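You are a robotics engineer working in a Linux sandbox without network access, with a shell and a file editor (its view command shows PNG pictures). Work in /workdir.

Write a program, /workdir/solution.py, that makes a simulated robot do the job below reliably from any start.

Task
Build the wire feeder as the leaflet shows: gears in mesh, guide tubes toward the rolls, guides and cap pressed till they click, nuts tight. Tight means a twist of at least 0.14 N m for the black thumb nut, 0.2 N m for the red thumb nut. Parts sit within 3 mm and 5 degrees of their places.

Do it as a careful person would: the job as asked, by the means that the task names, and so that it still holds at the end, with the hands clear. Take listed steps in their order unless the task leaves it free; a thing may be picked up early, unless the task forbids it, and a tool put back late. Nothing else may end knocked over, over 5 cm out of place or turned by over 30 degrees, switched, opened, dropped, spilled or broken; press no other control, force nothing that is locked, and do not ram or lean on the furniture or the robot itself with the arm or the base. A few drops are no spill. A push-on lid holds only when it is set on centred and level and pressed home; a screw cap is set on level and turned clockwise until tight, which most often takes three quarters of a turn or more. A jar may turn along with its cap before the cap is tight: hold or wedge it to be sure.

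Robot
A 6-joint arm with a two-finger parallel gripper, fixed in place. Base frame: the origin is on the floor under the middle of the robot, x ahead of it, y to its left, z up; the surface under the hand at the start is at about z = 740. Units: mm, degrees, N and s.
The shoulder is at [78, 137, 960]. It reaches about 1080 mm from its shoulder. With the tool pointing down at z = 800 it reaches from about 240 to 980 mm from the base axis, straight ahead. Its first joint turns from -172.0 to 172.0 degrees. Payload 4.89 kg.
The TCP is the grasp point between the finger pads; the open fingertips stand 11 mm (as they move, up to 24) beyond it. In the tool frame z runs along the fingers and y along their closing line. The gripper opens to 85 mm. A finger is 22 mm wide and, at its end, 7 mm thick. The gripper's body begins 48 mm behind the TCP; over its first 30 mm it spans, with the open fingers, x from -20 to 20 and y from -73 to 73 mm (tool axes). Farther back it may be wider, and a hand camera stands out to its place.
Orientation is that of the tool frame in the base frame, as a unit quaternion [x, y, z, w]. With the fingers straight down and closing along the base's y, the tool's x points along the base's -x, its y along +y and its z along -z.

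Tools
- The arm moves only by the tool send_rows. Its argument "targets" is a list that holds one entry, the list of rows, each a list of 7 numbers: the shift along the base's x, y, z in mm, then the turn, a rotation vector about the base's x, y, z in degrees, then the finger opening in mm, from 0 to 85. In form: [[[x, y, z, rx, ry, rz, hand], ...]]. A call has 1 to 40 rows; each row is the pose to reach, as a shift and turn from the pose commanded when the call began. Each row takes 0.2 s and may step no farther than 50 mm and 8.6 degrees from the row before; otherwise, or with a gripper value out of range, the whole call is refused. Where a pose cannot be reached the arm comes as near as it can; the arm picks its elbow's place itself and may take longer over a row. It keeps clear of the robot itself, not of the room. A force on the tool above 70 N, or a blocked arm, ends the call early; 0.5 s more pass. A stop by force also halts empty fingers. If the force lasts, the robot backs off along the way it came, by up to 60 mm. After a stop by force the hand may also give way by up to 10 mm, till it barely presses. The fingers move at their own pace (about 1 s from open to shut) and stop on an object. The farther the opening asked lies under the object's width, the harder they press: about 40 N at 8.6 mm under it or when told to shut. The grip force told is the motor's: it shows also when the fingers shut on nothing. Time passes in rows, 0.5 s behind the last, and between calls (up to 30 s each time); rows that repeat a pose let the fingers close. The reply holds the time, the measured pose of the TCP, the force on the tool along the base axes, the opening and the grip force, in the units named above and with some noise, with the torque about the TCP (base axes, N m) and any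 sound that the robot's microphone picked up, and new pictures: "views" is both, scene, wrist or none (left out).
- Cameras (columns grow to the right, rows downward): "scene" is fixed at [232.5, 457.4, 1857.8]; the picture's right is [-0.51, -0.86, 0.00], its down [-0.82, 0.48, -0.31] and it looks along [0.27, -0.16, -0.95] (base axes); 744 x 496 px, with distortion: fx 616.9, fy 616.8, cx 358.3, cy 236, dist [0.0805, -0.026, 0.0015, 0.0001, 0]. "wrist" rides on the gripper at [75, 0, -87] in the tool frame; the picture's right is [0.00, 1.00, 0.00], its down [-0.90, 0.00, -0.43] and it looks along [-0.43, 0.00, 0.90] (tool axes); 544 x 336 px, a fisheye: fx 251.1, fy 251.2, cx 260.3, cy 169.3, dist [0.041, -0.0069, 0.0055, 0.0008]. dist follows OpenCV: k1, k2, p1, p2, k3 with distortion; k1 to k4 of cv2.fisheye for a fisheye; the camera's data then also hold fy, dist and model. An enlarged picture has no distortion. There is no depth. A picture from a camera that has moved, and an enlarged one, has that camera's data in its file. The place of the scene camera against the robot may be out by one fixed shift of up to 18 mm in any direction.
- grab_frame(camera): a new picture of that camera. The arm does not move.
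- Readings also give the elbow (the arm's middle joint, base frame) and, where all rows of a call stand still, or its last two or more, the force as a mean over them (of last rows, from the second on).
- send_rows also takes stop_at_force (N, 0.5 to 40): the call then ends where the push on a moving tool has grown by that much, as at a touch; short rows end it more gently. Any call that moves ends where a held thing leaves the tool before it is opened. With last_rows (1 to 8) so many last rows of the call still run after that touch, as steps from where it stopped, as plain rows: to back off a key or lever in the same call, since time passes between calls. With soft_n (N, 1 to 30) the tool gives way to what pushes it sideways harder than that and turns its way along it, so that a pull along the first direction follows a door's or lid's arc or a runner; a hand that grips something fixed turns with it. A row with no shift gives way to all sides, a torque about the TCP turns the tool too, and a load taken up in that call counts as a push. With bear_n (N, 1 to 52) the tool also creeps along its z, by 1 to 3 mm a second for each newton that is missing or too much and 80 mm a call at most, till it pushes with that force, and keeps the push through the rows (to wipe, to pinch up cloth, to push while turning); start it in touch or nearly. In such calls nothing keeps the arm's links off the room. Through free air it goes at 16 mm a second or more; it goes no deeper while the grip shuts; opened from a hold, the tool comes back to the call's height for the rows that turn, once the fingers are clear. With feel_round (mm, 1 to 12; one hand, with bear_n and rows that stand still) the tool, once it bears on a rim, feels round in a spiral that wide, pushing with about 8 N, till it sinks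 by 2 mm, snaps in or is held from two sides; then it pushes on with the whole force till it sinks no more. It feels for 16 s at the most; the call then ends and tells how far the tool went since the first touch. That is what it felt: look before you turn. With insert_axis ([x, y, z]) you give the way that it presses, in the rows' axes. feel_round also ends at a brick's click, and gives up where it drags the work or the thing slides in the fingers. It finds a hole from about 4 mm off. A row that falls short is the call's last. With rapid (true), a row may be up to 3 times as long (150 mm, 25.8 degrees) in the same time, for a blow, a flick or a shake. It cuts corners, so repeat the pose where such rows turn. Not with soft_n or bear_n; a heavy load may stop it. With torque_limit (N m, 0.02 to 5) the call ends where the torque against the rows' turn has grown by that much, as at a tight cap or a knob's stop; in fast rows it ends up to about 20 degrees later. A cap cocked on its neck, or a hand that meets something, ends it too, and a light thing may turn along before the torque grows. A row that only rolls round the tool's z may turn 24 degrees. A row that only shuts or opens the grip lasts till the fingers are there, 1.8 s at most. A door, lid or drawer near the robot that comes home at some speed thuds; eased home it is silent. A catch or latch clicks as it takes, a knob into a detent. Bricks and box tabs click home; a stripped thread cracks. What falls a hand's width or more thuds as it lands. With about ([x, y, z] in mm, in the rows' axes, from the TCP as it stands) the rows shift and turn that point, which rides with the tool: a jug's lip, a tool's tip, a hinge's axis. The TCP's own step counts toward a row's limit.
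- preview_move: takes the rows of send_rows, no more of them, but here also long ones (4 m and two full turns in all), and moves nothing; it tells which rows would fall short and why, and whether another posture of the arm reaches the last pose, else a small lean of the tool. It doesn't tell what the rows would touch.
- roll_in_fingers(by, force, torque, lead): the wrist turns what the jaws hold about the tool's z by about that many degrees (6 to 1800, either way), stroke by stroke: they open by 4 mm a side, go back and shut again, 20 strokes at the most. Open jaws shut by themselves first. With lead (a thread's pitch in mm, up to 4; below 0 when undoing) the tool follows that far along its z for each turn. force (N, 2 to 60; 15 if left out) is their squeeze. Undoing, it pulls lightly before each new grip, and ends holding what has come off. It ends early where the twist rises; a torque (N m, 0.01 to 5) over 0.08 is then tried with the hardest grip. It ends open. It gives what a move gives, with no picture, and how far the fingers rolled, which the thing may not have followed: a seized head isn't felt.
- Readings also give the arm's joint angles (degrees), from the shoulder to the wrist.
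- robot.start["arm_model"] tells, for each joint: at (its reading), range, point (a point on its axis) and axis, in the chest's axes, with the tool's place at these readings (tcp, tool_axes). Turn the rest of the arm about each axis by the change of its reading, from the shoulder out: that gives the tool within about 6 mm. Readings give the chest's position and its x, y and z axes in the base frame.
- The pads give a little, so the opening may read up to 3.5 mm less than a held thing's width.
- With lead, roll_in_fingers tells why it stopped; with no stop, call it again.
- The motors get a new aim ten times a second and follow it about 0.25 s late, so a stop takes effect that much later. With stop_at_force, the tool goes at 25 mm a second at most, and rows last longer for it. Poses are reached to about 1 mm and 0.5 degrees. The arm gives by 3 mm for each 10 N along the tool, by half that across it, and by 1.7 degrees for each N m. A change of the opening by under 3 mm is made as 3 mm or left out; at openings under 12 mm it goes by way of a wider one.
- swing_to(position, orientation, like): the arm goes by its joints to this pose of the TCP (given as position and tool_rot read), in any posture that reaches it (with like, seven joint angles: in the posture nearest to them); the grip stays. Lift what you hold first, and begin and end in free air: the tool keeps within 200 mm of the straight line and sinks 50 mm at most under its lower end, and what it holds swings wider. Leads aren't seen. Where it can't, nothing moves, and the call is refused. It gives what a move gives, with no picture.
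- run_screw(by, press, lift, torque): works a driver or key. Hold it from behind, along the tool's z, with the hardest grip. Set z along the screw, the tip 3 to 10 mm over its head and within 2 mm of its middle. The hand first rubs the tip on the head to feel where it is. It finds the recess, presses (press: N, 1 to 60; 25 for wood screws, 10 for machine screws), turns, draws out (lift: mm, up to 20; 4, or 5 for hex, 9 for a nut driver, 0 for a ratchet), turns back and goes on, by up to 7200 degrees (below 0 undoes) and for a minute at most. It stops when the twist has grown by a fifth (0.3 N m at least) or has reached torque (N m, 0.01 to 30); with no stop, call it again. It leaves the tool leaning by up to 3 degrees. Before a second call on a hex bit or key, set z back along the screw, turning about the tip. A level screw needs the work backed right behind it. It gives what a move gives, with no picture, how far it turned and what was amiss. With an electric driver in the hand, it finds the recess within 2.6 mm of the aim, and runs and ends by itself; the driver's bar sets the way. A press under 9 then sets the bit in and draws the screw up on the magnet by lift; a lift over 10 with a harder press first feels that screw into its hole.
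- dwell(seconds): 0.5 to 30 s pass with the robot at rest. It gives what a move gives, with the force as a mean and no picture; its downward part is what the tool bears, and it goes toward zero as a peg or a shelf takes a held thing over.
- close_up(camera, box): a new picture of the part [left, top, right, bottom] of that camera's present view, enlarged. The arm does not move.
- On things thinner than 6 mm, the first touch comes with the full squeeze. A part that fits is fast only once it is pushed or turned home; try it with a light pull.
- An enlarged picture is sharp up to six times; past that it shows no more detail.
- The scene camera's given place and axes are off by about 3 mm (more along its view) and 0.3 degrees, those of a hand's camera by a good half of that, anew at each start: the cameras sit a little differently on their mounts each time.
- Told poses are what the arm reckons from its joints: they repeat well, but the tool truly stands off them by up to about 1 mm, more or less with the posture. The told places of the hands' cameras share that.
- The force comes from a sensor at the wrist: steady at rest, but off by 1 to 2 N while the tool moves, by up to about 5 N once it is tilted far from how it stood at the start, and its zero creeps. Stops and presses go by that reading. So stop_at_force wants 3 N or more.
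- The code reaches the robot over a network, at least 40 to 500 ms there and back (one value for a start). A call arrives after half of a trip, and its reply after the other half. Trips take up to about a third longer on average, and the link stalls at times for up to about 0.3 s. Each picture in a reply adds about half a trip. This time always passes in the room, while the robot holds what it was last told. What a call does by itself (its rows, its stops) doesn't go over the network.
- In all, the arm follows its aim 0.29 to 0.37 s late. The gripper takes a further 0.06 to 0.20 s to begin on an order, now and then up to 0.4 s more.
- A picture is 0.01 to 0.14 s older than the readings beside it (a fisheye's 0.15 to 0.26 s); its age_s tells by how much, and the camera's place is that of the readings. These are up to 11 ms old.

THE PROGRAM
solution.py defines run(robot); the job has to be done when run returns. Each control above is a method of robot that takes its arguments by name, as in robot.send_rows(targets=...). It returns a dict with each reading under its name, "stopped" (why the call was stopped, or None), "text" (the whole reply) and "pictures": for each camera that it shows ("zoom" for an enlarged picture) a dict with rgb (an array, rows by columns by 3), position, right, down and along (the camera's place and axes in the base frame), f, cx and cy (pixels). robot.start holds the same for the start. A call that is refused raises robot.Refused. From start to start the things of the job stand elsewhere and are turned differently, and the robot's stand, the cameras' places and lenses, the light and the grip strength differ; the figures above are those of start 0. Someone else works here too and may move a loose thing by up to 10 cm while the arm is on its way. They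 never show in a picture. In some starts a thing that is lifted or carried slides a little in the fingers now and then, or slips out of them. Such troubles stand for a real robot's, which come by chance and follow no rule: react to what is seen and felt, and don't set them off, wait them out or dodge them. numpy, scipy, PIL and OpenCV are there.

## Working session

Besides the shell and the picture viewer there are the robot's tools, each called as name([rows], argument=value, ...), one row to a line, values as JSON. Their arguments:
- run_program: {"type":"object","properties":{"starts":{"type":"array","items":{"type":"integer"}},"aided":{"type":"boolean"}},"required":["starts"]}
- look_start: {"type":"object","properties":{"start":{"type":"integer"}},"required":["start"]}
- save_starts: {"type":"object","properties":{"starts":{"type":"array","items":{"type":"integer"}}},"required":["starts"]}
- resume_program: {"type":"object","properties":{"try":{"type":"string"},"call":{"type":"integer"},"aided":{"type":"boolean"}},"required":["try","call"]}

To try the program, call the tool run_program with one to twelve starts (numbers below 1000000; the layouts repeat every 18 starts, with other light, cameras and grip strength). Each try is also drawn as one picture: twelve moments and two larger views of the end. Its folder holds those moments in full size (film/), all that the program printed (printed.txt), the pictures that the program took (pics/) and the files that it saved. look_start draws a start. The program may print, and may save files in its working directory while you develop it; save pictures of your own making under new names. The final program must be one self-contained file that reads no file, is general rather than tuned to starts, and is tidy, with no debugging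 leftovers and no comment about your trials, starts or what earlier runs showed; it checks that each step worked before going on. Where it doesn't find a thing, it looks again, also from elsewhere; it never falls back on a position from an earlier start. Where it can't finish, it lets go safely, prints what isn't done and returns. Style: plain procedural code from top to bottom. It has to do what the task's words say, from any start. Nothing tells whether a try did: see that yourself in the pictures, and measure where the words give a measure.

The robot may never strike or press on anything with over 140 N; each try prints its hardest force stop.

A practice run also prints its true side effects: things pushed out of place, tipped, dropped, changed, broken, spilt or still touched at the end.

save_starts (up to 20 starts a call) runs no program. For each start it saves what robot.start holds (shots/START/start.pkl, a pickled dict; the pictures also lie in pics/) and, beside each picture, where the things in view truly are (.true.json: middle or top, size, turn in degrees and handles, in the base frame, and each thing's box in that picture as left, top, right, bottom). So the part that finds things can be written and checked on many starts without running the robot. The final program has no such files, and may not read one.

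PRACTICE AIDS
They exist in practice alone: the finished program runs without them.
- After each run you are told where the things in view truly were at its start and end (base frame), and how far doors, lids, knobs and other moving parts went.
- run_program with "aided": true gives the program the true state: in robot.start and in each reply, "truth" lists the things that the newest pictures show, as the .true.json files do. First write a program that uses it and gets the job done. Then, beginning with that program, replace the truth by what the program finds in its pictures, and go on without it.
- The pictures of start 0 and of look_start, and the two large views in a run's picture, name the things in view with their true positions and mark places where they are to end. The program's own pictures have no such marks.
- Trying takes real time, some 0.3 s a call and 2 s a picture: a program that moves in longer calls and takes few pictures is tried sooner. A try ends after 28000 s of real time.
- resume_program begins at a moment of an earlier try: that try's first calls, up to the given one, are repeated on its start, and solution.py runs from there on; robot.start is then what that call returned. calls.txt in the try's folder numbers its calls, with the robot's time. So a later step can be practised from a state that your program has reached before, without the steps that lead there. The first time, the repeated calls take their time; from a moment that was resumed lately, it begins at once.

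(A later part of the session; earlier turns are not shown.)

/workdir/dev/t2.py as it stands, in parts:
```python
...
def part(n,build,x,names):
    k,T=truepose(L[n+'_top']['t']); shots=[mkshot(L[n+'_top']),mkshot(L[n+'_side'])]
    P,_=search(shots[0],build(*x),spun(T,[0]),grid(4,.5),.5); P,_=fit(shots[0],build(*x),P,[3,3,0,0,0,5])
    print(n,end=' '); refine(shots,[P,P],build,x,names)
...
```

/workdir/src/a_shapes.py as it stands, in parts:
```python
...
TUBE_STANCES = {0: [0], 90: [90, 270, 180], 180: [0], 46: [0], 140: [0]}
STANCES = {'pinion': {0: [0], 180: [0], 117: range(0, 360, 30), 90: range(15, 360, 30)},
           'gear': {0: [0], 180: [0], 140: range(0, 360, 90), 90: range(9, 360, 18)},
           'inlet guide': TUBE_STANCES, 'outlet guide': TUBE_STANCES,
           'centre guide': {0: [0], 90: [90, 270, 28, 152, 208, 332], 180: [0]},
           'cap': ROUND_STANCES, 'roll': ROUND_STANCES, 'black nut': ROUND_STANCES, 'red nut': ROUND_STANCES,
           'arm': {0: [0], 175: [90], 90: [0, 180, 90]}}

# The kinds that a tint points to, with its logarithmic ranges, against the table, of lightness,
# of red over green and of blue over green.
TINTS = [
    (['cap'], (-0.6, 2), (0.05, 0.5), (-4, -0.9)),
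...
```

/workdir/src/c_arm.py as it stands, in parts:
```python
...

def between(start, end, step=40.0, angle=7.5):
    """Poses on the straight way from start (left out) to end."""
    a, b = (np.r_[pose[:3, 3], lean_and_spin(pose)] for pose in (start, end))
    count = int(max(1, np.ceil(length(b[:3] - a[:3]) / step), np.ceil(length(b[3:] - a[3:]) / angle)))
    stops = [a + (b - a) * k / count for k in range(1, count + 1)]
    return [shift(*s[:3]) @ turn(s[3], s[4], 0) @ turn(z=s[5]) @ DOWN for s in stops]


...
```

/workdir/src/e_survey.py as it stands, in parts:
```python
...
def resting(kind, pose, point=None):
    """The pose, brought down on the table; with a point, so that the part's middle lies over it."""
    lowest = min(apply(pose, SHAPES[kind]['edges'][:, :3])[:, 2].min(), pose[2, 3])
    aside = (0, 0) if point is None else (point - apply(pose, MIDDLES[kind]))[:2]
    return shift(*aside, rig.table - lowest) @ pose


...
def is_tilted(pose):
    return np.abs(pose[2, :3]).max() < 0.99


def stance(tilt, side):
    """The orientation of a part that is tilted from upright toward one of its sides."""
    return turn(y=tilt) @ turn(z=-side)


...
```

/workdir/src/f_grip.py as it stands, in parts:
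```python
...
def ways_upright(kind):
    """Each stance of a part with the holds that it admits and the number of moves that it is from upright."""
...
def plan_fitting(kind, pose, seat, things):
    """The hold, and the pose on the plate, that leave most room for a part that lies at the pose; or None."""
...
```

```bash
cd /workdir && cat src/f_grip.py
```

```text
# ---------------------------------------------------------------- taking hold

def pinches(point, angles, width, attitude=np.eye(4), leans=(0,)):
    """Holds round a point of a part, at which the fingertips end: the tool's pose in the part's frame, and the width."""
    holds = []
    for angle in angles:
        for lean in leans:
            aside = 6.5 * np.clip(lean / 30, -1, 1)
            rise = (11 - abs(aside)) * abs(np.sin(np.radians(lean)))
            tips = shift(*point) @ attitude @ shift(z=rise) @ turn(z=angle) @ turn(y=lean) @ shift(x=-aside)
            holds.append(SimpleNamespace(tool=tips @ DOWN @ shift(z=-fingertip(width)), width=width,
                                         risk=0.15 * abs(lean)))
    return holds


ALL_ROUND = range(0, 360, 15)
CROSSWISE = (90, 270)
LEANS = (0, 15, -15, 30, -30, 45, -45)
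STEEP = 0.57  # the cosine of the most that the hand may lean


def fitting_holds(kind, leans=(0,)):
    """The holds with which a part can be put in its seat."""
    if 'guide' in kind:
        return pinches((0, 0, 30), CROSSWISE, 12, leans=leans)
    point, angles, width = {'pinion': ((0, 0, 10), ALL_ROUND, 16), 'gear': ((0, 0, 10), range(0, 360, 90), 15),
                            'cap': ((0, 0, 3), ALL_ROUND, 18), 'roll': ((0, 0, 2), ALL_ROUND, 37),
                            'arm': ((0, 2, 6), CROSSWISE, 30)}.get(kind, ((0, 0, 8), ALL_ROUND, 26))
    return pinches(point, angles, width, leans=leans)


def clasps(point, angles, width, half_breadth, half_height, attitude=np.eye(4)):
    """Holds from all round the closing line on two opposite faces of a part, deep ones and shallow ones."""
    holds = []
    for lean in range(0, 360, 15):
        corner = half_breadth * abs(np.sin(np.radians(lean))) + half_height * abs(np.cos(np.radians(lean)))
        for overlap in (14, 10, 7, 5):
            tool = turn(y=lean) @ shift(z=corner - overlap) @ DOWN @ shift(z=-fingertip(width))
            holds += [SimpleNamespace(tool=shift(*point) @ attitude @ turn(z=angle) @ tool, width=width,
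                                      risk=6 + 30 / overlap) for angle in angles]
    return holds


@cache
def carrying_holds(kind):
    """All holds with which a part can be lifted."""
    holds, ends = fitting_holds(kind, LEANS), turn(x=90)
    if 'guide' in kind:
        for side in (-1, 1):
            holds += pinches((0, side, 31), CROSSWISE, 12, turn(x=-45 * side))
            holds += pinches((0, -7 * side, 8), CROSSWISE, 12, turn(x=-90 * side), LEANS)
            holds += pinches((0, -7 * side, 22), (0, 180), 44, turn(x=-90 * side), LEANS)
        for height in (9, 35):
            holds += clasps((0, 0, height), CROSSWISE, 12, 9, 9) + clasps((0, 0, height), (0, 180), 18, 6, 9)
        holds += clasps((0, 0, 22), (0, 180), 44, 6, 9, ends) + clasps((0, 0, 22), (0, 180), 18, 6, 9)
    elif kind == 'arm':
        holds += pinches((0, -8.3, 6), (0, 180), 75.5, leans=LEANS)
        holds += clasps((0, 0, 11), CROSSWISE, 30, 11, 11) + clasps((0, 14, 11), (0, 180), 21.5, 11, 11, ends)
    elif kind == 'gear':
        holds += pinches((0, 0, 1.5), ALL_ROUND, 44, leans=LEANS) + clasps((0, 0, 4), range(0, 360, 18), 44, 0, 4)
        holds += clasps((0, 0, 14), range(0, 360, 90), 15, 7, 6)
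    elif kind == 'pinion':
        holds += clasps((0, 0, 4), ALL_ROUND, 28, 0, 4) + clasps((0, 0, 14), ALL_ROUND, 16, 0, 5.5)
    else:
        height, width = 2 * MIDDLES[kind][2], holds[0].width
        holds += clasps((0, 0, height - 6), ALL_ROUND, width, 0, 6) + clasps(MIDDLES[kind], (0, 180), height, 7, 7, ends)
        holds += pinches((0, 0, height - 2.5), ALL_ROUND, width, turn(x=180), (0, 45, -45))
        for yaw in ALL_ROUND if kind == 'cap' else ():
            holds += pinches((0, 0, 6.3), (0, 180), width, turn(z=yaw) @ turn(y=135))
    body = part_blocks(kind, np.eye(4))
    return [hold for hold in holds if clearance(carried(hold.tool, hand_balls(wide(hold))), body) > 0.3]


@cache
def ways_upright(kind):
    """Each stance of a part with the holds that it admits and the number of moves that it is from upright."""
    holds = carrying_holds(kind)
    tools = np.array([hold.tool for hold in holds])
    hands = np.array([carried(hold.tool, hand_balls(wide(hold))) for hold in holds])
    stances = []
    for attitude in [stance(tilt, side) for tilt, sides in STANCES[kind].items() for side in sides]:
        up = attitude[2, :3]
        floor = (SHAPES[kind]['edges'][:, :3] @ up).min()
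        admits = (tools[:, :3, 2] @ up < -STEEP) & ((hands[..., :3] @ up - hands[..., 3]).min(1) > floor)
        admits &= np.abs(tools[:, :3, 1] @ up) < 0.2
        stances.append(SimpleNamespace(attitude=attitude, admits=admits, moves=0 if up[2] > 0.99 else 9))
    for _ in range(3):
        for one in stances:
            one.moves = min([one.moves] + [other.moves + 1 for other in stances if (one.admits & other.admits).any()])
    return sorted(stances, key=lambda one: one.moves)


def wide(hold):
    """The opening with which the fingers come to a hold and leave it."""
    return min(hold.width + 9, 85)


def backed(tool, distance):
    return tool @ shift(z=-distance)


def room_for(hold, pose, things):
    """How much room the hand has as it comes to this hold on a part, or leaves it; below zero where it cannot."""
    tool = pose @ hold.tool
    if tool[2, 2] > -STEEP or not (reachable(tool) and reachable(backed(tool, 40))):
        return -1.0
    if any(length(difference(tool, miss) / [6, 6, 6, 20, 20, 20]) < 1 for miss in rig.misses):
        return -1.0
    least = np.inf
    for distance in (0, 12, 25, 40):
        least = min(least, room(backed(tool, distance), hand_balls(wide(hold)), things))
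        if least < 0:
            break
    return least


def plan_fitting(kind, pose, seat, things):
    """The hold, and the pose on the plate, that leave most room for a part that lies at the pose; or None."""
    best, best_score = None, -np.inf
    for hold in fitting_holds(kind):
        here = room_for(hold, pose, things)
        if here < 1.5 or pose[2, 2] < 0.99:
            continue
        roll = posture(pose @ hold.tool)[1]
        for goal in [seat.pose @ turn(z=angle) for angle in range(0, 360, seat.period)]:
            goal_roll = posture(rig.plate @ goal @ hold.tool)[1]
            score = min(here, 10) - 0.01 * abs(roll) - 0.02 * abs(goal_roll - roll) - 0.02 * abs(goal_roll)
            if score + 6 > best_score:
                there = room_for(hold, rig.plate @ goal, things)
                if there > 0.3 and score + min(there, 6) > best_score:
                    best, best_score = (hold, goal), score + min(there, 6)
    return best


def free_spots(near, things):
    """Clear places on the table within easy reach, the nearest first."""
    spots = [apply(rig.bench, [x, y, -PLATE_HEIGHT]) for x in range(-520, 521, 20) for y in range(-260, 121, 20)]
    spots = [spot for spot in spots if 450 < apart(spot, rig.shoulder) < 800]
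    rooms = [min(clearance(np.array([[*spot, 0]]), things), 80) for spot in spots]
    order = np.argsort([apart(spot, near) - 8 * free for spot, free in zip(spots, rooms)])
    return [spots[k] for k in order]


def plan_parking(part, hold, target, seat, spots, things):
    """A pose on the table, in the target stance, where this hold can leave the part and the next can take it."""
    holds = carrying_holds(part.kind)
    onward = [target.admits & other.admits for other in ways_upright(part.kind) if other.moves < target.moves]
    onward = sorted([holds[k] for k in np.flatnonzero(np.any(onward, 0))], key=lambda hold: hold.risk)[:12]
    roll = posture(part.pose @ hold.tool)[1]
    for spot in spots:
        poses = [resting(part.kind, turn(z=yaw) @ target.attitude, spot) for yaw in range(0, 360, 20)]
        poses.sort(key=lambda pose: abs(posture(pose @ hold.tool)[1] - roll) - 0.5 * posture(pose @ hold.tool)[0])
        for pose in [pose for pose in poses if room_for(hold, pose, things) > 1.9]:
            if any(room_for(other, pose, things) > 1.9 for other in onward):
                return pose
            if target.moves == 0 and plan_fitting(part.kind, pose, seat, things):
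                return pose
    return None


def plan_moving(part, seat):
    """A hold, and a pose on the table that is as near to upright as one move can bring the part; or None."""
    things = obstacles(without=part)
    spots = free_spots(middle_of(part), things)[:30:6]
    rooms = np.array([room_for(hold, part.pose, things) for hold in carrying_holds(part.kind)])
    costs = [hold.risk + 5 * (part.pose @ hold.tool)[2, 2] + 10 * abs((part.pose @ hold.tool)[2, 1])
             for hold in carrying_holds(part.kind)] - rooms.clip(0, 6)
    for moves in range(4):
        options = [(costs[k], k, target) for target in ways_upright(part.kind) if target.moves == moves
                   for k in np.flatnonzero(target.admits & (rooms > 1.5))]
        for _, k, target in sorted(options, key=lambda option: option[0])[:8]:
            hold = carrying_holds(part.kind)[k]
            pose = plan_parking(part, hold, target, seat, spots, things)
            if pose is not None:
                return hold, pose
    return None


def holding():
    """Whether the fingers still stand on what they took."""
    return rig.held is not None and -4.5 < rig.gap - rig.held.hold.width < 3


def lift(distance):
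    return glide(drawn_in(rig.aim, rig.aim[2, 3] + distance), step=15)


def pick(part, hold):
    """Takes the part up after a last look at it; tells whether it is in the hand."""
    rig.opening = wide(hold)
    part.close = False
    if not travel(backed(part.pose @ hold.tool, 40)):
        rig.misses.append(part.pose @ hold.tool)
        return False
    shot = snapshot(middle_of(part), 45)
    pose, share = refit(shot, part.kind, part.pose, 4.2)
    if share < 0.55:
        return False
    if on_table(part) and not is_tilted(pose):
        twin = best_twin(shot, part.kind, pose, 0.15)
        if length(difference(twin, pose)[3:]) > 10:
            part.pose, part.close = twin, True
            return False
    tool = pose @ hold.tool
    if follow(between(rig.aim, tool, 5) + [tool], stop_at_force=6)['stopped']:
        short = length((rig.tool - tool)[:3, 3])
        glide(backed(tool, 40 if short > 2 else short + 1))
        if short > 2:
            rig.misses.append(tool)
            return False
    rig.held = SimpleNamespace(kind=part.kind, hold=hold, grip=inverse(rig.tool) @ pose)
    set_opening(0)
    if not holding():
        rig.misses.append(tool)
        let_go()
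        return False
    rig.loose = [other for other in rig.loose if other is not part]
    lift(32)
    return holding()


def measure_grip():
    """Finds how the part now lies in the fingers, where it may have slid; tells whether the picture confirms it."""
    held = rig.held
    shape, middle = SHAPES[held.kind], MIDDLES[held.kind]
    shot = snapshot(apply(rig.tool @ held.grip, middle), 42)
    axes, expected = shot['tool'], shot['tool'] @ held.grip
    pivot = shift(*apply(axes, [0, 0, fingertip(rig.gap) - 4]))
    tilted = [pivot @ turn(*angle * axes[:3, 1]) @ inverse(pivot) @ expected for angle in range(-30, 31, 3)]
    best, best_score = None, 0.45
    for poses, most_slide, tilt, doubt in (([expected], 1, 0, 0), ([expected], 9, 0, 0.08), (tilted, 9, 4, 0.3)):
        slides = [(0, y, z) for y in np.arange(-1.4, 1.5, 0.7) for z in np.arange(-0.7, most_slide, 0.7)]
        pose = search(shot, shape, poses, slides @ axes[:3, :3].T, 0.7)
        spread = [0.05 + tilt / 8, 1, 2, tilt / 4, tilt, 2 if PERIODS[held.kind] else 0]
        pose, share = fit([shot], shape, pose, spread, FINE[2:], axes=axes, about=middle)
        if share - doubt > best_score:
            best, best_score = pose, share - doubt
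    if best is not None:
        held.grip = inverse(axes) @ best
    return best is not None


def let_go(distance=40):
    """Opens the fingers a little and draws them back."""
    set_opening(wide(rig.held.hold))
    rig.held = None
    glide(drawn_in(backed(rig.aim, distance), 0), step=15)


def lower(goal, force=5.0, step=2.5):
    """Goes toward the goal till something touches."""
    return follow(between(rig.aim, goal, step), stop_at_force=force)


def set_down(pose):
    """Puts the held part down on the table in this pose, and lets go only once it stands there."""
    held = rig.held
    if not travel(shift(z=32) @ pose @ inverse(held.grip)) or not holding():
        return False
    measure_grip()
    tool = pose @ inverse(held.grip)
    if not lower(shift(z=7) @ tool, step=5)['stopped']:
        lower(shift(z=-7) @ tool, 4.0, 1.5)
    if not holding():
        return False
    if rig.tool[2, 3] > tool[2, 3] + 6:
        lift(32)
        return False
    let_go()
    rig.loose.append(SimpleNamespace(kind=held.kind, pose=pose, share=1.0, close=True))
    return True


def put_aside():
    """Puts the held part down at a free place, upright if the hold allows it."""
    held, things = rig.held, obstacles()
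    stances = [one.attitude for one in ways_upright(held.kind)]
    for spot in free_spots(rig.tool[:3, 3], things)[:60:15]:
        poses = (resting(held.kind, turn(z=yaw) @ attitude, spot) for attitude in stances for yaw in range(0, 360, 30))
        pose = next((pose for pose in poses if room_for(held.hold, pose, things) > 1.5), None)
        if not holding() or pose is not None and set_down(pose):
            return
```

```bash
cd /workdir && cat src/g_seat.py; cat dev/x_trace.py dev/x_main.py dev/x_opt.py dev/x_drop.py dev/build.py
```

```text
# ---------------------------------------------------------------- putting parts in their seats

MESH_YAW = 8.04
THREAD_START = 27.3
THREADS = {'black nut': (1.0, 0.14), 'red nut': (1.25, 0.2)}  # pitch, and the twist that counts as tight


def seat_for(kind, at, height, yaw=0.0, period=15, entry=POST_HEIGHT):
    """A seat: its pose on the plate, its symmetry, and the height at which the part's foot meets it."""
    return SimpleNamespace(kind=kind, pose=shift(*at, height) @ turn(z=yaw), period=period, entry=entry)


def leaflet_steps():
    return [seat_for('pinion', DRIVE, 1.5, period=90),
            seat_for('gear', SHAFTS[0], 1.5, MESH_YAW, 18), seat_for('gear', SHAFTS[1], 1.5, -MESH_YAW, 18),
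            seat_for('cap', DRIVE, 21),
            seat_for('inlet guide', SOCKETS[0], -8, 0, 360, 0), seat_for('centre guide', SOCKETS[1], -8, 0, 180, 0),
            seat_for('outlet guide', SOCKETS[2], -8, 180, 360, 0),
            *[seat_for('roll', at, 9.5, period=90) for at in SHAFTS],
            *[seat_for('black nut', at, 21.5) for at in SHAFTS],
            *[seat_for('arm', at, 0, period=360) for at in STUDS],
            *[seat_for('red nut', at, 21.5) for at in STUDS]]


def follow_plate():
    """Measures the plate afresh, since the feeder may have crept; tells whether it is still about there."""
    shot = snapshot(rig.plate[:3, 3], 125)
    pose, share = fit([shot], PLATE, rig.plate, [1, 1, 0, 0, 0, 0.5], (3, 2) + FINE, screens())
    if share > 0.5:
        for part in rig.fitted:
            part.pose = pose @ inverse(rig.plate) @ part.pose
        rig.plate = pose
    return share > 0.5


def check_seat(shot, kind, goal):
    """The part as the picture shows it at or over this pose on the plate, and by how much it stands too high."""
    pose = rig.plate @ goal
    pose = search(shot, SHAPES[kind], [pose], np.outer(np.arange(-2.1, 12, 0.7), [0, 0, 1]), 0.7, screens())
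    spread = [0.1, 0.1, 3, 0, 0, 3 if PERIODS[kind] else 0]
    pose, share = fit([shot], SHAPES[kind], pose, spread, FINE, screens(), rig.plate)
    return SimpleNamespace(kind=kind, pose=pose, share=share, close=True, high=(inverse(rig.plate @ goal) @ pose)[2, 3])


def confirm_seat(kind, goal):
    """Looks, if need be from other sides too, whether the part sits in its seat, and lists it as fitted or loose."""
    middle = apply(rig.plate @ goal, MIDDLES[kind])
    seen = [check_seat(snapshot(middle, 50), kind, goal)]
    for skip in (2, 5):
        shot = None if seen[-1].share > 0.6 and seen[-1].high < 2.6 else view(middle, 150, 50, ahead=25, skip=skip)
        if shot is not None:
            seen.append(check_seat(shot, kind, goal))
    part = max(seen, key=lambda part: part.share + 0.15 * (part.high < 2.6))
    if part.share < 0.45:
        rig.dropped.add(kind)
        search_feeder(kind)
    else:
        (rig.fitted if part.high < 2.6 else rig.loose).append(part)
    return part.share >= 0.45 and part.high < 2.6


def height_held():
    """How high the foot of the held part stands over the plate."""
    return (inverse(rig.plate) @ rig.tool @ rig.held.grip)[2, 3]


def turned(tool, angle, axis):
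    """The tool pose, turned round the upright through the origin of axis."""
    pivot = shift(*axis[:3, 3])
    return pivot @ turn(z=angle) @ inverse(pivot) @ tool


def ease_in(seat, goal, depth):
    """Lowers the held part till its foot is within depth of the goal; feels for the way where it catches."""
    lower(shift(z=-2) @ rig.plate @ goal @ inverse(rig.held.grip))
    for reach in (0, 3, 0, 4.5):
        if not holding() or height_held() < goal[2, 3] + depth:
            break
        if reach:
            send([rig.aim] * 5, bear_n=10, feel_round=reach)
        else:
            swing = 6 if seat.kind in ('pinion', 'gear', 'roll') else 2
            send([turned(rig.aim, swing * np.sin(k * np.pi / 6), rig.plate @ goal) for k in range(13)], bear_n=7)
    return holding() and height_held() < goal[2, 3] + depth


def click_in(seat, goal):
    """Presses the held part home; tells whether it clicked, or is at least seen to stand deep in its seat."""
    clicks = rig.clicks
    if not ease_in(seat, goal, 4):
        return False
    for force in (26, 34):
        send([rig.aim] * 14, bear_n=force)
        if rig.clicks > clicks:
            return True
    send([rig.aim] * 5, bear_n=5)
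    return holding() and measure_grip() and height_held() < goal[2, 3] + 3


def press_from_above(seat):
    """Pushes a part home with the tips of the shut fingers."""
    top = apply(rig.plate @ seat.pose, [0, 0, 2 * MIDDLES[seat.kind][2]])
    tool = rig.aim.copy()
    tool[:3, 3] = top + [0, 0, fingertip(0)]
    set_opening(0)
    glide(shift(z=14) @ tool)
    lower(shift(z=-2) @ tool)
    send([rig.aim] * 16, bear_n=38)
    glide(shift(z=50) @ tool, step=15)


def stroke_range(tool_at):
    """The widest range of yaws through which the open fingers can turn round a nut."""
    balls, things = hand_balls(32), obstacles()
    yaws = posture(tool_at(0))[1] - np.arange(-160, 161, 4)
    clear = np.array([[room(tool_at(yaw), balls, things) > 0.5 for yaw in yaws]])
    runs = blobs(clear, 1, len(yaws)) or [~clear]
    return yaws[max(runs, key=np.sum)[0]][[0, -1]]


def tighten(seat):
    """Screws the held nut down clockwise, stroke by stroke, till it twice withstands well over its tight twist."""
    pitch, tight = THREADS[seat.kind]
    axis = rig.plate @ shift(*seat.pose[:2, 3])
    off_middle, height, snug, proofs = rig.held.grip[1, 3], THREAD_START, False, 0

    def tool_at(yaw, sunk=0.0):
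        foot = max(height - sunk * pitch / 360, seat.pose[2, 3])
        return axis @ shift(z=foot + 11.5) @ turn(z=yaw) @ DOWN @ shift(0, -off_middle, -fingertip(26))

    start = rig.aim.copy()
    first = [shift(z=-1 - angle * pitch / 360) @ turned(start, -angle, axis) for angle in range(0, 91, 10)]
    send(first, torque_limit=0.1)
    height -= pitch / 4
    for _ in range(60):
        begin, end = stroke_range(lambda yaw: tool_at(yaw, 320))
        now = begin + posture(tool_at(begin))[1] - posture(rig.tool)[1]
        back = [rig.aim] + [tool_at(yaw) for yaw in np.linspace(now, begin, int(abs(begin - now) / 22) + 2)]
        send(back + [tool_at(begin)] * 2, [32] * (len(back) + 1) + [0])
        if not holding():
            return False
        near_home = height < seat.pose[2, 3] + 1.5
        sweep, step = (min(begin - end, 40), 2) if snug else (begin - end, 8 if near_home else 20)
        angles = np.linspace(0, sweep, int(np.ceil(sweep / step)) + 1)[1:]
        roll = posture(rig.tool)[1]
        reply = send([tool_at(begin - angle, angle) for angle in angles], torque_limit=1.9 * tight if snug else 0.08)
        height -= (posture(rig.tool)[1] - roll) * pitch / 360
        proofs += snug and bool(reply['stopped'] or reply['moment'][2] > 1.4 * tight)
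        snug = bool(reply['stopped']) or reply['moment'][2] > 0.06
        if proofs == 2:
            return True
    return False


def install(seat, goal):
    """Carries the held part to its seat, puts it in and checks it; tells whether it sits there."""
    held = rig.held
    rise = seat.entry - seat.pose[2, 3]
    if seat.kind in THREADS:
        begin, _ = stroke_range(lambda yaw: rig.plate @ shift(*seat.pose[:2, 3], THREAD_START - 1) @ turn(z=yaw) @ DOWN
                                @ shift(z=-8 - fingertip(26)))
        goal = seat.pose @ turn(z=begin - heading((held.hold.tool @ inverse(DOWN))[:3, 0]))
    if not (travel(shift(z=rise + 14) @ rig.plate @ goal @ inverse(held.grip)) and holding()):
        return False
    if not (follow_plate() and measure_grip()):
        return False
    glide(shift(z=rise + 4) @ rig.plate @ goal @ inverse(held.grip))
    clicks, pressed = rig.clicks, seat.kind == 'cap' or 'guide' in seat.kind
    if seat.kind in THREADS:
        lower(shift(z=rise - 3) @ rig.plate @ goal @ inverse(held.grip), 4.0, 1.5)
        done = holding() and tighten(seat)
    else:
        done = click_in(seat, goal) if pressed else ease_in(seat, goal, 2.5)
    if not done:
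        glide(shift(z=rise + 14) @ rig.aim, step=5, stop_at_force=15)
        return False
    let_go()
    if pressed and rig.clicks == clicks:
        part = check_seat(snapshot(apply(rig.plate @ goal, MIDDLES[seat.kind]), 50), seat.kind, goal)
        if part.share > 0.6 and part.high < 4:
            press_from_above(seat)
    return confirm_seat(seat.kind, goal)


def look_for_dropped():
    """Looks for the part that has left the fingers."""
    kind, point = rig.held.kind, apply(rig.tool @ rig.held.grip, MIDDLES[rig.held.kind])
    print(f'The {kind} slipped out of the fingers.')
    rig.held = None
    rig.dropped.add(kind)
    lift(50)
    look_round(point)
    search_feeder(kind)


def assemble(seat):
    """Fetches a part and puts it in the seat; tells whether that worked."""
    if seat.kind == 'roll':
        gear = min(rig.fitted, key=lambda part: apart(part.pose[:3, 3], (rig.plate @ seat.pose)[:3, 3]))
        seat.pose = shift(*seat.pose[:3, 3]) @ turn(z=heading((inverse(rig.plate) @ gear.pose)[:3, 0]))
    watch_feeder()
    for _ in range(14):
        part = locate(seat.kind)
        if part is None:
            return False
        fitting = on_table(part) and plan_fitting(part.kind, part.pose, seat, obstacles(without=part))
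        moving = None if fitting else plan_moving(part, seat)
        if fitting and pick(part, fitting[0]):
            for _ in range(2):
                if holding() and install(seat, fitting[1]):
                    return True
        elif moving and pick(part, moving[0]):
            set_down(moving[1])
        elif not (fitting or moving):
            part.close, rig.misses = False, []
        if holding():
            put_aside()
        if holding():
            return False
        if rig.held is not None:
            look_for_dropped()
    return False


def retreat():
    """Raises the open hand clear of everything."""
    if rig.held is None:
        rig.opening = 85.0
    travel(drawn_in(rig.aim, rig.table + 300))


def run(robot):
    wake(robot)
    if not (find_feeder() and find_leaflet() and calibrate()):
        print('Nothing is fitted: the feeder and its leaflet could not be made out.')
        return
    rig.steps = leaflet_steps()
    survey()
    while rig.steps and assemble(rig.steps[0]):
        rig.steps.pop(0)
    retreat()
    print('Not fitted: ' + ', '.join(seat.kind for seat in rig.steps) if rig.steps else 'The wire feeder is built.')
import pickle,time,functools
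LOG=[]; DEPTH=[0]
import builtins
_F=[]
def print(*a,**k):
    if not _F: _F.append(open('trace.txt','w'))
    builtins.print(*a,file=_F[0],flush=True,**k)
def _r(v):
    if isinstance(v,np.ndarray):
        if v.shape==(4,4): return 'P(%s|%s)'%(' '.join('%.1f'%a for a in v[:3,3]),' '.join('%.1f'%a for a in rotvec(v)))
        return '['+' '.join('%.1f'%a for a in v.ravel()[:6])+']'
    if isinstance(v,SimpleNamespace): return '<'+' '.join('%s=%s'%(k,_r(a)) for k,a in vars(v).items() if k not in('tool','period','entry','hold'))+'>'
    if isinstance(v,(float,np.floating)): return '%.2f'%v
    if isinstance(v,dict): return 'dict'
    if isinstance(v,(list,tuple)): return '('+','.join(_r(a) for a in v[:3])+')'
    return str(v)
def _trace(name,args=True):
    f=globals()[name]
    def g(*a,**k):
        DEPTH[0]+=1; t=time.process_time()
        try: r=f(*a,**k)
        finally: DEPTH[0]-=1
        dt=time.process_time()-t
        print('#%d t%.0f'%(CALLS[0],rig.reply['t'])+' '*DEPTH[0],name,_r(a) if args else '','->',_r(r),'cpu%.0f'%dt if dt>3 else '')
        return r
    globals()[name]=g
CALLS=[0]
class _Robot:
    def __init__(s,robot): s.r=robot; s.start=robot.start; s.Refused=robot.Refused
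    def __getattr__(s,n):
        f=getattr(s.r,n)
        def g(**k):
            CALLS[0]+=1; r=f(**k)
            o={a:b for a,b in k.items() if a not in('targets',)}
            if n!='close_up' and ((o and list(o)!=['stop_at_force'] and o!={'torque_limit':0.08}) or r.get('stopped') or 'heard' in r['text'] or 'sound' in r['text'].lower() or 'short' in r['text']):
                extra=[l for l in r['text'].split('\n') if l.split(':')[0] not in('t','position','tool_rot','contact_force','moment','finger_gap','grip_force','joint angles','elbow','chest position','chest axes') and not l.startswith('joints allow')]
                extra=[l.split(';')[0].replace('the force on the tool changed by as much as was asked','force') for l in extra]
                loc=apply(inverse(rig.plate),r['position']) if rig.plate is not None else np.array(r['position'])
                print('   #%d'%CALLS[0],n,o,_r(loc),'F',r['contact_force'],'M',r['moment'],'gap',r['finger_gap'],'|',' / '.join(extra)[:400])
            return r
        return g
_snap=snapshot
def snapshot(target,radius):
    s=_snap(target,radius); d={k:v for k,v in s.items() if k not in('tones','rgb')}
    d.update(jpg=cv2.imencode('.png',s['rgb'])[1],call=CALLS[0],fits=[],gap=rig.gap); LOG.append(d); s['log']=d
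    return s
_fit=fit
def fit(shots,shape,pose,*a,**k):
    r=_fit(shots,shape,pose,*a,**k)
    for shot in shots:
      if 'log' in shot: shot['log']['fits'].append(([n for n,v in SHAPES.items() if v is shape]+['other'],pose,r[0],r[1]))
    return r
_mg=measure_grip
def measure_grip():
    g=rig.held.grip.copy(); r=_mg(); m=MIDDLES[rig.held.kind]
    print('    grip change',_r(apply(rig.held.grip,m)-apply(g,m)),_r(rotvec(rig.held.grip@inverse(g))),'shares',' '.join('%.2f'%f[3] for f in LOG[-1]['fits']),'gap',rig.gap,'N',rig.reply['grip_force'],'' if r else 'BAD'); return r
_cs=check_seat
def check_seat(shot,kind,goal):
    r=_cs(shot,kind,goal); print('    seat',kind,_r(inverse(rig.plate@goal)@r.pose),'share %.2f'%r.share); return r
for n in 'find_feeder find_leaflet calibrate survey inspect search_feeder any_pose look_round locate plan_moving pick set_down put_aside look_for_dropped ease_in press_from_above tighten install assemble'.split(): _trace(n,n in('locate','inspect'))
def dump(**k):
    st={a:b for a,b in vars(rig).items() if a not in('robot','reply','far_shots','lens','watched')}
    pickle.dump(dict(log=LOG,rig=st,states=STATES,studies=STUDIES,**k),open('log.pkl','wb'))

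STATES={}
def keep():
    st={a:b for a,b in vars(rig).items() if a not in('robot','reply','far_shots','lens','watched')}
    st['lens']={a:b for a,b in rig.lens.items() if a!='rgb'}
    STATES[CALLS[0]]=pickle.dumps(st)
def restore(robot,blob,call):
    import base64
    rig.dropped=set(); rig.misses=[]; rig.camera_offset=np.zeros(3); vars(rig).update(pickle.loads(base64.b64decode(blob))); rig.lens['rgb']=np.zeros((336,544,3),np.uint8)
    rig.robot=_Robot(robot); CALLS[0]=call; note(robot.start); print('resume offset',_r(inverse(rig.aim)@rig.tool)); rig.aim=rig.tool.copy()
_tr=travel
def travel(goal):
    a=rig.aim.copy(); c=CALLS[0]; r=_tr(goal)
    if not r: print('    TRAVEL FAILED',CALLS[0]-c,'calls; from',_r(a),'to',_r(goal),'at',_r(rig.tool),'reach %.0f roll %.0f'%posture(goal)[:2], rig.reply['text'].split('\n')[-1][:150])
    return r

_fp=follow_plate
def follow_plate():
    p=rig.plate.copy(); r=_fp(); print('    plate',_r(inverse(p)@rig.plate),'share %.2f'%LOG[-1]['fits'][-1][3]); return r

_lo=locate
def locate(kind):
    keep(); return _lo(kind)
_ap=any_pose
def any_pose(shots,kind,point):
    r=_ap(shots,kind,point); STUDIES.append((kind,point,[s['log']['call'] for s in shots],r,list(rig.fitted),list(rig.loose),rig.plate)); return r
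STUDIES=[]

_lg=let_go
def let_go(*a):
    e=inverse(rig.plate)@rig.tool@rig.held.grip
    if abs(e[0,3])<100 and abs(e[1,3])<78: print('    at let-go',rig.held.kind,_r(e),'F',rig.reply['contact_force'])
    return _lg(*a)
_ca=calibrate
def calibrate():
    r=_ca(); print('calib',_r(rig.plate),_r(rig.mount_error),_r(rig.camera_offset),_r(rig.mount)); return r
_run=run
def run(robot):
    try: _run(_Robot(robot))
    finally: dump(); builtins.print('fitted',len(rig.fitted),'dropped',rig.dropped)
SEED=None; DROPS=set(range(15)); COUNT=15
_inst=install
_rng=np.random.default_rng(SEED); _done=set()
def install(seat,goal):
    n=len(rig.fitted)
    if n in _done or n not in DROPS: return _inst(seat,goal)
    _done.add(n); held=rig.held
    at=[_rng.uniform(-85,85),_rng.uniform(-62,62)]
    g=goal.copy(); g[:3,3]=at[0],at[1],_rng.uniform(55,75)
    if not travel(rig.plate@g@inverse(held.grip)): return _inst(seat,goal)
    print('FAKE DROP',seat.kind,_r(g)); set_opening(held.hold.width+20); send([rig.aim]*3); set_opening(0)
    return False
def run(robot):
    if 'BLOB' in globals(): restore(robot,BLOB,CALL)
    else:
        wake(_Robot(robot)); find_feeder(); find_leaflet(); calibrate(); rig.steps=leaflet_steps(); survey()
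    try:
        rig.steps=leaflet_steps()[len(rig.fitted):]
        for _ in range(COUNT):
            if not (rig.steps and assemble(rig.steps[0])): break
            rig.steps.pop(0)
        keep()
    finally: dump(); builtins.print(len(rig.fitted))
import glob,sys
src=''.join(open(f).read() for f in sorted(glob.glob('/workdir/src/[a-y]_*.py')))
for f in sys.argv[1:]: src+='\n\n'+open(f).read()
open('/workdir/solution.py','w').write(src)
compile(src,'solution.py','exec')
```

```bash
cd /workdir && tail -n 60 runs/031_start9/trace.txt | cut -c1-260; sed -n 780,830p runs/031_start9/calls.txt | cut -c1-220; cat dev/t11.py dev/t28.py dev/lib.py
```

```text
#629 t1530  locate (black nut) -> <kind=black nut pose=P(639.5 -5.4 738.7|0.0 0.0 0.0) share=0.94 close=True> 
#634 t1540  pick  -> True 
FAKE DROP black nut P(53.7 -1.0 56.1|0.0 0.0 120.0)
The black nut slipped out of the fingers.
#643 t1556   look_round  -> None 
#653 t1576    any_pose  -> <kind=black nut pose=P(730.1 261.0 810.5|4.0 90.4 5.5) share=0.81 close=True> cpu7
#653 t1576   search_feeder  -> None cpu8
#653 t1576  look_for_dropped  -> None cpu10
#653 t1576  locate (black nut) -> <kind=black nut pose=P(730.1 261.0 810.5|4.0 90.4 5.5) share=0.81 close=True> 
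#653 t1576  plan_moving  -> (<width=26 risk=10.29>,P(563.4 246.9 751.5|-61.9 73.7 61.9)) 
#658 t1594  pick  -> True 
    grip change [-0.0 0.1 0.9] [-0.0 -0.0 -0.0] shares 0.63 0.63 0.78 gap 25.5 N 38.6 
   #662 send_rows {'stop_at_force': 4.0} [57.8 -159.1 -27.2] F [1.7, -0.1, 0.1] M [0.03, 0.19, 0.0] gap 25.5 | stopped in row 8: force
#664 t1606  set_down  -> True 
#664 t1606  locate (black nut) -> <kind=black nut pose=P(563.4 246.9 751.5|-61.9 73.7 61.9) share=1.00 close=True> 
#664 t1606  plan_moving  -> (<width=26 risk=6.75>,P(564.8 254.8 738.7|0.0 0.0 120.0)) 
#669 t1616  pick  -> True 
    grip change [0.0 -0.8 0.2] [0.0 -0.0 -0.0] shares 0.88 0.88 0.84 gap 26.0 N 38.3 
   #673 send_rows {'stop_at_force': 4.0} [71.4 -153.5 -24.9] F [2.2, 0.3, -1.3] M [0.05, 0.27, 0.2] gap 26.0 | stopped in row 7: force
#675 t1628  set_down  -> True 
#675 t1628  locate (black nut) -> <kind=black nut pose=P(564.8 254.8 738.7|0.0 0.0 120.0) share=1.00 close=True> 
#680 t1638  pick  -> True 
    plate P(-0.0 -0.1 0.0|0.0 0.0 0.0) share 1.00
    grip change [0.0 -0.7 -0.1] [0.0 0.0 0.0] shares 0.90 0.90 0.92 gap 26.0 N 38.5 
   #685 send_rows {'stop_at_force': 4.0} [-30.4 -31.7 59.4] F [1.8, 0.2, -1.5] M [-0.01, 0.22, 0.01] gap 26.0 | stopped in row 5: force
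   #686 send_rows {'torque_limit': 0.1} [-30.1 -31.0 59.1] F [1.3, -0.3, 1.4] M [0.05, 0.16, 0.04] gap 26.0 | 
   #724 send_rows {'torque_limit': 0.08} [-30.2 -31.6 57.5] F [0.5, 0.1, -1.8] M [0.01, 0.14, -0.1] gap 25.5 | stopped in row 3: the torque grew by the amount asked
   #726 send_rows {'torque_limit': 0.266} [-30.3 -31.4 57.6] F [0.8, 0.7, -1.1] M [-0.08, 0.13, -0.26] gap 25.5 | stopped in row 14: the torque grew by the amount asked
   #728 send_rows {'torque_limit': 0.266} [-30.2 -31.5 57.7] F [0.8, 0.5, -0.8] M [-0.07, 0.15, -0.25] gap 25.5 | stopped in row 3: the torque grew by the amount asked
#728 t1775   tighten  -> True 
    at let-go black nut P(-30.3 -31.6 25.7|-0.2 -0.5 -93.7) F [0.8, 0.5, -0.8]
    seat black nut P(0.1 0.1 1.2|-0.0 -0.0 0.0) share 0.84
#731 t1778  install  -> True 
#731 t1778 assemble  -> True cpu17
#733 t1780  locate (black nut) -> <kind=black nut pose=P(689.4 -66.4 738.7|0.0 0.0 0.0) share=0.95 close=True> 
#738 t1790  pick  -> True 
FAKE DROP black nut P(-37.9 37.9 61.8|0.0 0.0 120.0)
The black nut slipped out of the fingers.
#747 t1806   look_round  -> None 
#755 t1823    any_pose  -> <kind=black nut pose=P(777.4 381.8 813.7|-139.7 -113.4 -0.5) share=0.81 close=True> cpu6
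#755 t1823   search_feeder  -> None cpu7
#755 t1823  look_for_dropped  -> None cpu9
#755 t1823  locate (black nut) -> <kind=black nut pose=P(777.4 381.8 813.7|-139.7 -113.4 -0.5) share=0.81 close=True> 
#755 t1823  plan_moving  -> (<width=26 risk=6.75>,P(617.3 517.5 751.5|4.0 91.1 -27.4)) 
#760 t1840  pick  -> True 
    grip change [0.0 -0.1 0.5] [-0.0 -0.0 -0.0] shares 0.90 0.90 0.85 gap 26.0 N 38.8 
   #765 send_rows {'stop_at_force': 4.0} [-207.1 -118.8 -31.5] F [1.8, 0.2, -1.6] M [-0.11, -0.09, -0.06] gap 26.0 | stopped in row 8: force
#767 t1853  set_down  -> True 
#767 t1853  locate (black nut) -> <kind=black nut pose=P(617.3 517.5 751.5|4.0 91.1 -27.4) share=1.00 close=True> 
#767 t1853  plan_moving  -> (<width=26 risk=6.75>,P(624.8 514.8 738.7|0.0 0.0 -20.0)) 
#772 t1865  pick  -> True 
    grip change [-0.0 -0.3 -1.5] [0.0 0.0 -0.0] shares 0.85 0.85 0.84 gap 25.5 N 38.9 
   #776 send_rows {'stop_at_force': 4.0} [-201.6 -111.1 -24.5] F [2.5, -0.2, -1.2] M [0.02, 0.03, 0.03] gap 25.5 | stopped in row 7: force
#778 t1876  set_down  -> True 
#778 t1876  locate (black nut) -> <kind=black nut pose=P(624.8 514.8 738.7|0.0 0.0 -20.0) share=1.00 close=True> 
#783 t1886  pick  -> True 
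    plate P(0.1 -0.2 0.0|0.0 0.0 0.1) share 0.98
    grip change [-0.0 0.1 -0.3] [0.0 -0.0 0.0] shares 0.92 0.92 0.92 gap 25.5 N 38.4 
   #788 send_rows {'stop_at_force': 4.0} [29.8 -31.2 58.8] F [0.4, 0.3, -0.5] M [-0.04, 0.12, 0.01] gap 25.5 | stopped in row 5: force
   #789 send_rows {'torque_limit': 0.1} [30.0 -31.3 58.5] F [1.2, -0.9, 1.9] M [0.11, 0.22, 0.03] gap 25.5 | 
780 1880.4 s close_up
781 1883.3 s send_rows
782 1884.9 s send_rows
783 1886.4 s send_rows
784 1890.9 s send_rows
785 1891.0 s close_up
786 1891.3 s close_up
787 1892.7 s send_rows
788 1894.2 s send_rows
789 1897.0 s send_rows
790 1900.7 s send_rows
791 1902.7 s send_rows
792 1906.3 s send_rows
793 1908.3 s send_rows
794 1911.9 s send_rows
795 1913.9 s send_rows
796 1917.9 s send_rows
797 1920.3 s send_rows
798 1924.3 s send_rows
799 1926.7 s send_rows
800 1931.0 s send_rows
801 1933.3 s send_rows
802 1937.6 s send_rows
803 1939.5 s send_rows
804 1943.8 s send_rows
805 1946.6 s send_rows
806 1950.8 s send_rows
807 1953.4 s send_rows
808 1957.9 s send_rows
809 1959.8 s send_rows
810 1964.3 s send_rows
811 1966.7 s send_rows
812 1971.0 s send_rows
813 1973.3 s send_rows
814 1977.4 s send_rows
815 1979.6 s send_rows
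816 1983.6 s send_rows
817 1986.0 s send_rows
818 1990.5 s send_rows
819 1993.8 s send_rows
820 1998.1 s send_rows
821 2002.6 s send_rows
822 2006.7 s send_rows
823 2010.9 s send_rows
824 2015.5 s send_rows
from lib import *
L=loadrun('022_start4')
for kind in SHAPES:
    t=time.time(); W=ways_upright(kind)
    print(kind,len(carrying_holds(kind)),sorted(set((round(angle_between(w.attitude[2,:3],[0,0,1])),round(heading(-w.attitude[2,:3])) if PERIODS[kind]>90 else 0,w.moves,int(w.admits.sum())) for w in W)),'%.1fs'%(time.time()-t))
from lib import *
ims=[]
for a in sys.argv[1:]:
    run,idx=a.split(':'); L=loadrun(run); S={d['call']:d for d in L['log']}
    for i in map(int,idx.split(',')):
        kind,point,calls,r,fitted,loose,plate=L['studies'][i]
        for c in calls[:int(os.environ.get('N',2))]:
            s=getshot(S[c]); ims.append(crop(s,[(SHAPES[kind],r.pose)] if r and c==calls[0] else [],point,45,int(os.environ.get('SZ',240)),'%s %d %.2f'%(run[-4:],i,r.share if r else 0)))
save('pics/v.png',tile(ims,6))
import sys,glob,pickle,json,os,time
import numpy as np
np.set_printoptions(suppress=True,linewidth=200,precision=2)
exec(''.join(open(f).read() for f in sorted(glob.glob('/workdir/src/[a-y]_*.py'))))
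from geo import tile,save
def mkshot(c):
    T=np.eye(4); T[:3,:3]=np.array([c['right'],c['down'],c['along']]).T; T[:3,3]=c['position']
    return dict(camera=T,f=c['f'],centre=np.array([c['cx'],c['cy']],np.float32),rgb=c['rgb'],tones=tones(c['rgb']),screens=[])
def overlay(shot,items,gain=1,up=1,txt=None,screens=()):
    im=(255*(shot['rgb']/255.)**(1/gain)).astype(np.uint8)
    if up!=1: im=cv2.resize(im,None,fx=up,fy=up,interpolation=cv2.INTER_AREA if up<1 else cv2.INTER_CUBIC)
    for shape,pose in items:
        for u in edges_in_view(shot,shape,pose,screens)[1]:
            cv2.circle(im,tuple(int(round(((v+.5)*up-.5)*8)) for v in u),6,(255,0,255),-1,cv2.LINE_AA,3)
    if txt: cv2.putText(im,txt,(3,14),0,.45,(0,255,0),1,cv2.LINE_AA)
    return im
NAMES={'black pinion':'pinion','cream gear':'gear','steel feed roll':'roll','green pressure arm':'arm','black thumb nut':'black nut','red thumb nut':'red nut','white inlet guide':'inlet guide','blue centre guide':'centre guide','brass outlet guide':'outlet guide','yellow shaft cap':'cap'}
def truepose(t):
    k=NAMES[t['name']]; T=shift(*t['centre'][:2],740)@turn(z=t['yaw'])
    if k=='arm': T=T@shift(0,8,0)
    if 'guide' in k:
        T=T@shift(0,22,9)@turn(x=90)
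        if k=='inlet guide': T=T@shift(-11,0,0)
        if k=='outlet guide': T=T@turn(z=180)@shift(-11,0,0)
    return k,T
def truth(s):
    T={}
    for f in glob.glob(f'/workdir/shots/{s%18}/pics/*.true.json'):
        for t in json.load(open(f))['things']:
            if t['name'] in NAMES: T[(t['name'],tuple(t['centre']))]=truepose(t)
    return list(T.values())
def load(run):
    L=pickle.load(open(run+'/log.pkl','rb'))
    for s in L['leaf']+L['survey']:
        s['tones']=tones(s['rgb']); s['camera']=s['told']@L['err']
    rig.plate=L['plate']; rig.table=rig.plate[2,3]-59; rig.loose=[]; rig.fitted=[]; rig.held=None; rig.leaflet=None
    return L
SURV=['runs/009_start9','runs/009_start3','runs/010_start19','runs/010_start25','runs/010_start30','runs/010_start33']
def crop(s,items,at,r=45,size=200,txt=None,gain=1.3):
    c=apply(inverse(s['camera']),at); u=project(s,c); k=size/(2*r*s['f']/c[2])
    M=np.array([[k,0,size/2-k*u[0]],[0,k,size/2-k*u[1]]])
    d=dict(s,rgb=cv2.warpAffine(s['rgb'],M,(size,size),flags=cv2.INTER_CUBIC),f=s['f']*k,centre=(M@np.r_[s['centre'],1]).astype(np.float32))
    return overlay(d,items,gain,txt=txt)
def getshot(d):
    s=dict(d); s['rgb']=cv2.imdecode(d['jpg'],1); s['tones']=tones(s['rgb']); return s
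def loadrun(run):
    L=pickle.load(open('/workdir/runs/'+run+'/log.pkl','rb')); rig.dropped=set(); rig.misses=[]; rig.camera_offset=np.zeros(3); vars(rig).update(L['rig']); return L
```

```bash
cd /workdir && python3 - <<'EOF'
import re
def sub(f,a,b,n=1):
    s=open(f).read(); assert s.count(a)>=1,(f,a); open(f,'w').write(s.replace(a,b) if n==0 else s.replace(a,b,n))
sub('src/c_arm.py','def between(start, end, step=40.0, angle=7.5):','def between(start, end, step=40.0, angle=7.0):')
sub('src/g_seat.py','''(begin - end, 8 if near_home else 20)
        angles = np.linspace(0, sweep, int(np.ceil(sweep / step)) + 1)[1:]''','''(begin - end, 8.4 if near_home else 20)
        angles = np.linspace(0, sweep, int(np.ceil(sweep / step)) + 1)''')
sub('src/a_shapes.py',"""'pinion': {0: [0], 180: [0], 117: range(0, 360, 30), 90: range(15, 360, 30)},""","""'pinion': {0: [0], 180: [0], 117: range(0, 360, 30)},""")
sub('src/a_shapes.py',"""           'arm': {0: [0], 175: [90], 90: [0, 180, 90]}}
""","""           'arm': {0: [0], 175: [90], 90: [0, 180, 90]}}

# The tilts from which a toothed wheel that is set down on its edge settles upright.
SETTLING_TILTS = {'pinion': (20, 35), 'gear': (30, 45)}
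""")
sub('src/f_grip.py','''    stances = []
    for attitude in [stance(tilt, side) for tilt, sides in STANCES[kind].items() for side in sides]:
        up = attitude[2, :3]
''','''    settling = {tilt: range(0, 360, 15) for tilt in SETTLING_TILTS.get(kind, ())}
    stances = []
    for tilt, side in [(tilt, side) for tilt, sides in {**STANCES[kind], **settling}.items() for side in sides]:
        up = stance(tilt, side)[2, :3]
''')
sub('src/f_grip.py','''        stances.append(SimpleNamespace(attitude=attitude, admits=admits, moves=0 if up[2] > 0.99 else 9))
    for _ in range(3):
        for one in stances:
''','''        moves = 0 if tilt == 0 else tilt / 90 if tilt in settling else 9
        stances.append(SimpleNamespace(attitude=stance(tilt, side), admits=admits, moves=moves))
    for _ in range(3):
        for one in stances:
''')
sub('src/f_grip.py','''            if target.moves == 0 and plan_fitting(part.kind, pose, seat, things):
                return pose
''','''            if target.moves < 1 and plan_fitting(part.kind, resting(part.kind, np.eye(4), spot) if target.moves else pose, seat, things):
                return pose
''')
sub('src/f_grip.py','''    for moves in range(4):
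        options''','''    for moves in sorted({target.moves for target in ways_upright(part.kind)}):
        options''')
sub('src/f_grip.py',"pose=pose, share=1.0, close=True))","pose=pose, share=1.0, close=not is_tilted(pose)))")
EOF
python3 dev/t11.py; grep -n -A22 "FAKE DROP pinion" runs/031_start13/trace.txt | cut -c1-200 | head -60
```

```text
pinion 2832 [(0, 0, 0, 624), (20, 0, 0.2222222222222222, 280), (20, 0, 0.2222222222222222, 282), (35, 0, 0.3888888888888889, 179), (35, 0, 0.3888888888888889, 183), (117, 0, 1.3888888888888888, 52), (180, 0, 2.388888888888889, 672)] 0.5s
gear 2184 [(0, 0, 0, 344), (30, 0, 0.3333333333333333, 118), (30, 0, 0.3333333333333333, 124), (30, 0, 0.3333333333333333, 186), (30, 0, 0.3333333333333333, 192), (45, 0, 0.5, 108), (45, 0, 0.5, 128), (45, 0, 0.5, 130), (45, 0, 0.5, 154), (90, 0, 1, 114), (90, 0, 1, 122), (140, 0, 1.5, 143), (180, 0, 2, 560)] 0.3s
cap 2784 [(0, 0, 0, 648), (90, 0, 1, 74), (90, 0, 1, 78), (90, 0, 1, 80), (90, 0, 1, 82), (180, 0, 2, 336)] 0.2s
inlet guide 1042 [(0, -180, 0, 238), (46, 0, 1, 164), (90, -90, 1, 146), (90, 90, 1, 146), (90, 180, 1, 152), (140, 0, 2, 185), (180, 0, 2, 224)] 0.1s
centre guide 1042 [(0, -180, 0, 238), (90, -152, 2, 54), (90, -90, 1, 146), (90, -28, 2, 54), (90, 28, 2, 54), (90, 90, 1, 146), (90, 152, 2, 54), (180, 0, 2, 224)] 0.1s
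outlet guide 1042 [(0, -180, 0, 238), (46, 0, 1, 164), (90, -90, 1, 146), (90, 90, 1, 146), (90, 180, 1, 152), (140, 0, 2, 185), (180, 0, 2, 224)] 0.1s
roll 2736 [(0, 0, 0, 480), (90, 0, 1, 116), (180, 0, 2, 384)] 0.2s
black nut 2736 [(0, 0, 0, 696), (90, 0, 1, 102), (180, 0, 2, 384)] 0.2s
red nut 2736 [(0, 0, 0, 696), (90, 0, 1, 102), (180, 0, 2, 384)] 0.2s
arm 380 [(0, -180, 0, 84), (90, 0, 1, 58), (90, 90, 1, 82), (90, 180, 1, 58), (175, 90, 2, 60)] 0.0s
12:FAKE DROP pinion P(32.0 60.0 61.3|0.0 0.0 180.0)
13-The pinion slipped out of the fingers.
14-#55 t152   look_round  -> None cpu29
15-#57 t179   search_feeder  -> None 
16-#57 t179  look_for_dropped  -> None cpu29
17-#66 t202    any_pose  -> <kind=pinion pose=P(826.0 210.3 753.8|-20.9 43.5 -53.2) share=0.40 close=True> cpu20
18-#66 t202   inspect (<kind=pinion pose=P(856.7 206.2 754.5|-152.2 3.6 93.3) share=0.75 close=False>) -> None cpu25
19-#70 t248   look_round  -> None cpu42
20-#72 t272   inspect (<kind=roll pose=P(681.5 48.0 738.4|0.0 0.0 69.2) share=0.39 close=False>) -> None cpu6
21-#80 t301    any_pose  -> <kind=pinion pose=P(832.1 210.7 753.5|19.8 109.2 -5.8) share=0.44 close=True> cpu19
22-#80 t301   inspect (<kind=black nut pose=P(840.6 209.2 738.4|0.0 0.0 0.0) share=0.48 close=False>) -> None cpu28
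23-#82 t322   inspect (<kind=black nut pose=P(863.0 35.6 738.4|0.0 0.0 0.0) share=0.91 close=False>) -> None 
24-#90 t372   survey  -> None cpu67
25-#92 t406   inspect (<kind=pinion pose=P(757.4 274.2 751.9|-119.7 -17.3 120.1) share=0.78 close=False>) -> None cpu3
26-#96 t421   look_round  -> None cpu29
27-#98 t447   inspect (<kind=pinion pose=P(696.2 43.3 738.4|0.0 0.0 72.7) share=0.40 close=False>) -> None 
28-#108 t476    any_pose  -> <kind=pinion pose=P(832.3 210.4 756.0|27.6 113.5 0.2) share=0.82 close=True> cpu19
29-#108 t476   inspect (<kind=black nut pose=P(841.4 213.5 738.4|0.0 0.0 0.0) share=0.61 close=False>) -> None cpu26
30-#108 t476  locate (pinion) -> <kind=pinion pose=P(832.3 210.4 756.0|27.6 113.5 0.2) share=0.82 close=True> cpu229
31-#108 t476  plan_moving  -> (<width=28 risk=9.00>,P(789.3 77.7 751.9|-36.5 88.2 58.1)) 
32-#114 t510  pick  -> True 
33-    grip change [-0.0 0.3 1.5] [-0.0 0.0 0.4] shares 0.94 0.94 0.93 gap 26.9 N 43.7 
34-   #118 send_rows {'stop_at_force': 4.0} [193.3 113.1 -30.3] F [-0.4, 2.6, 1.4] M [-0.34, -0.07, -0.11] gap 26.9 | stopped in row 8: force
```

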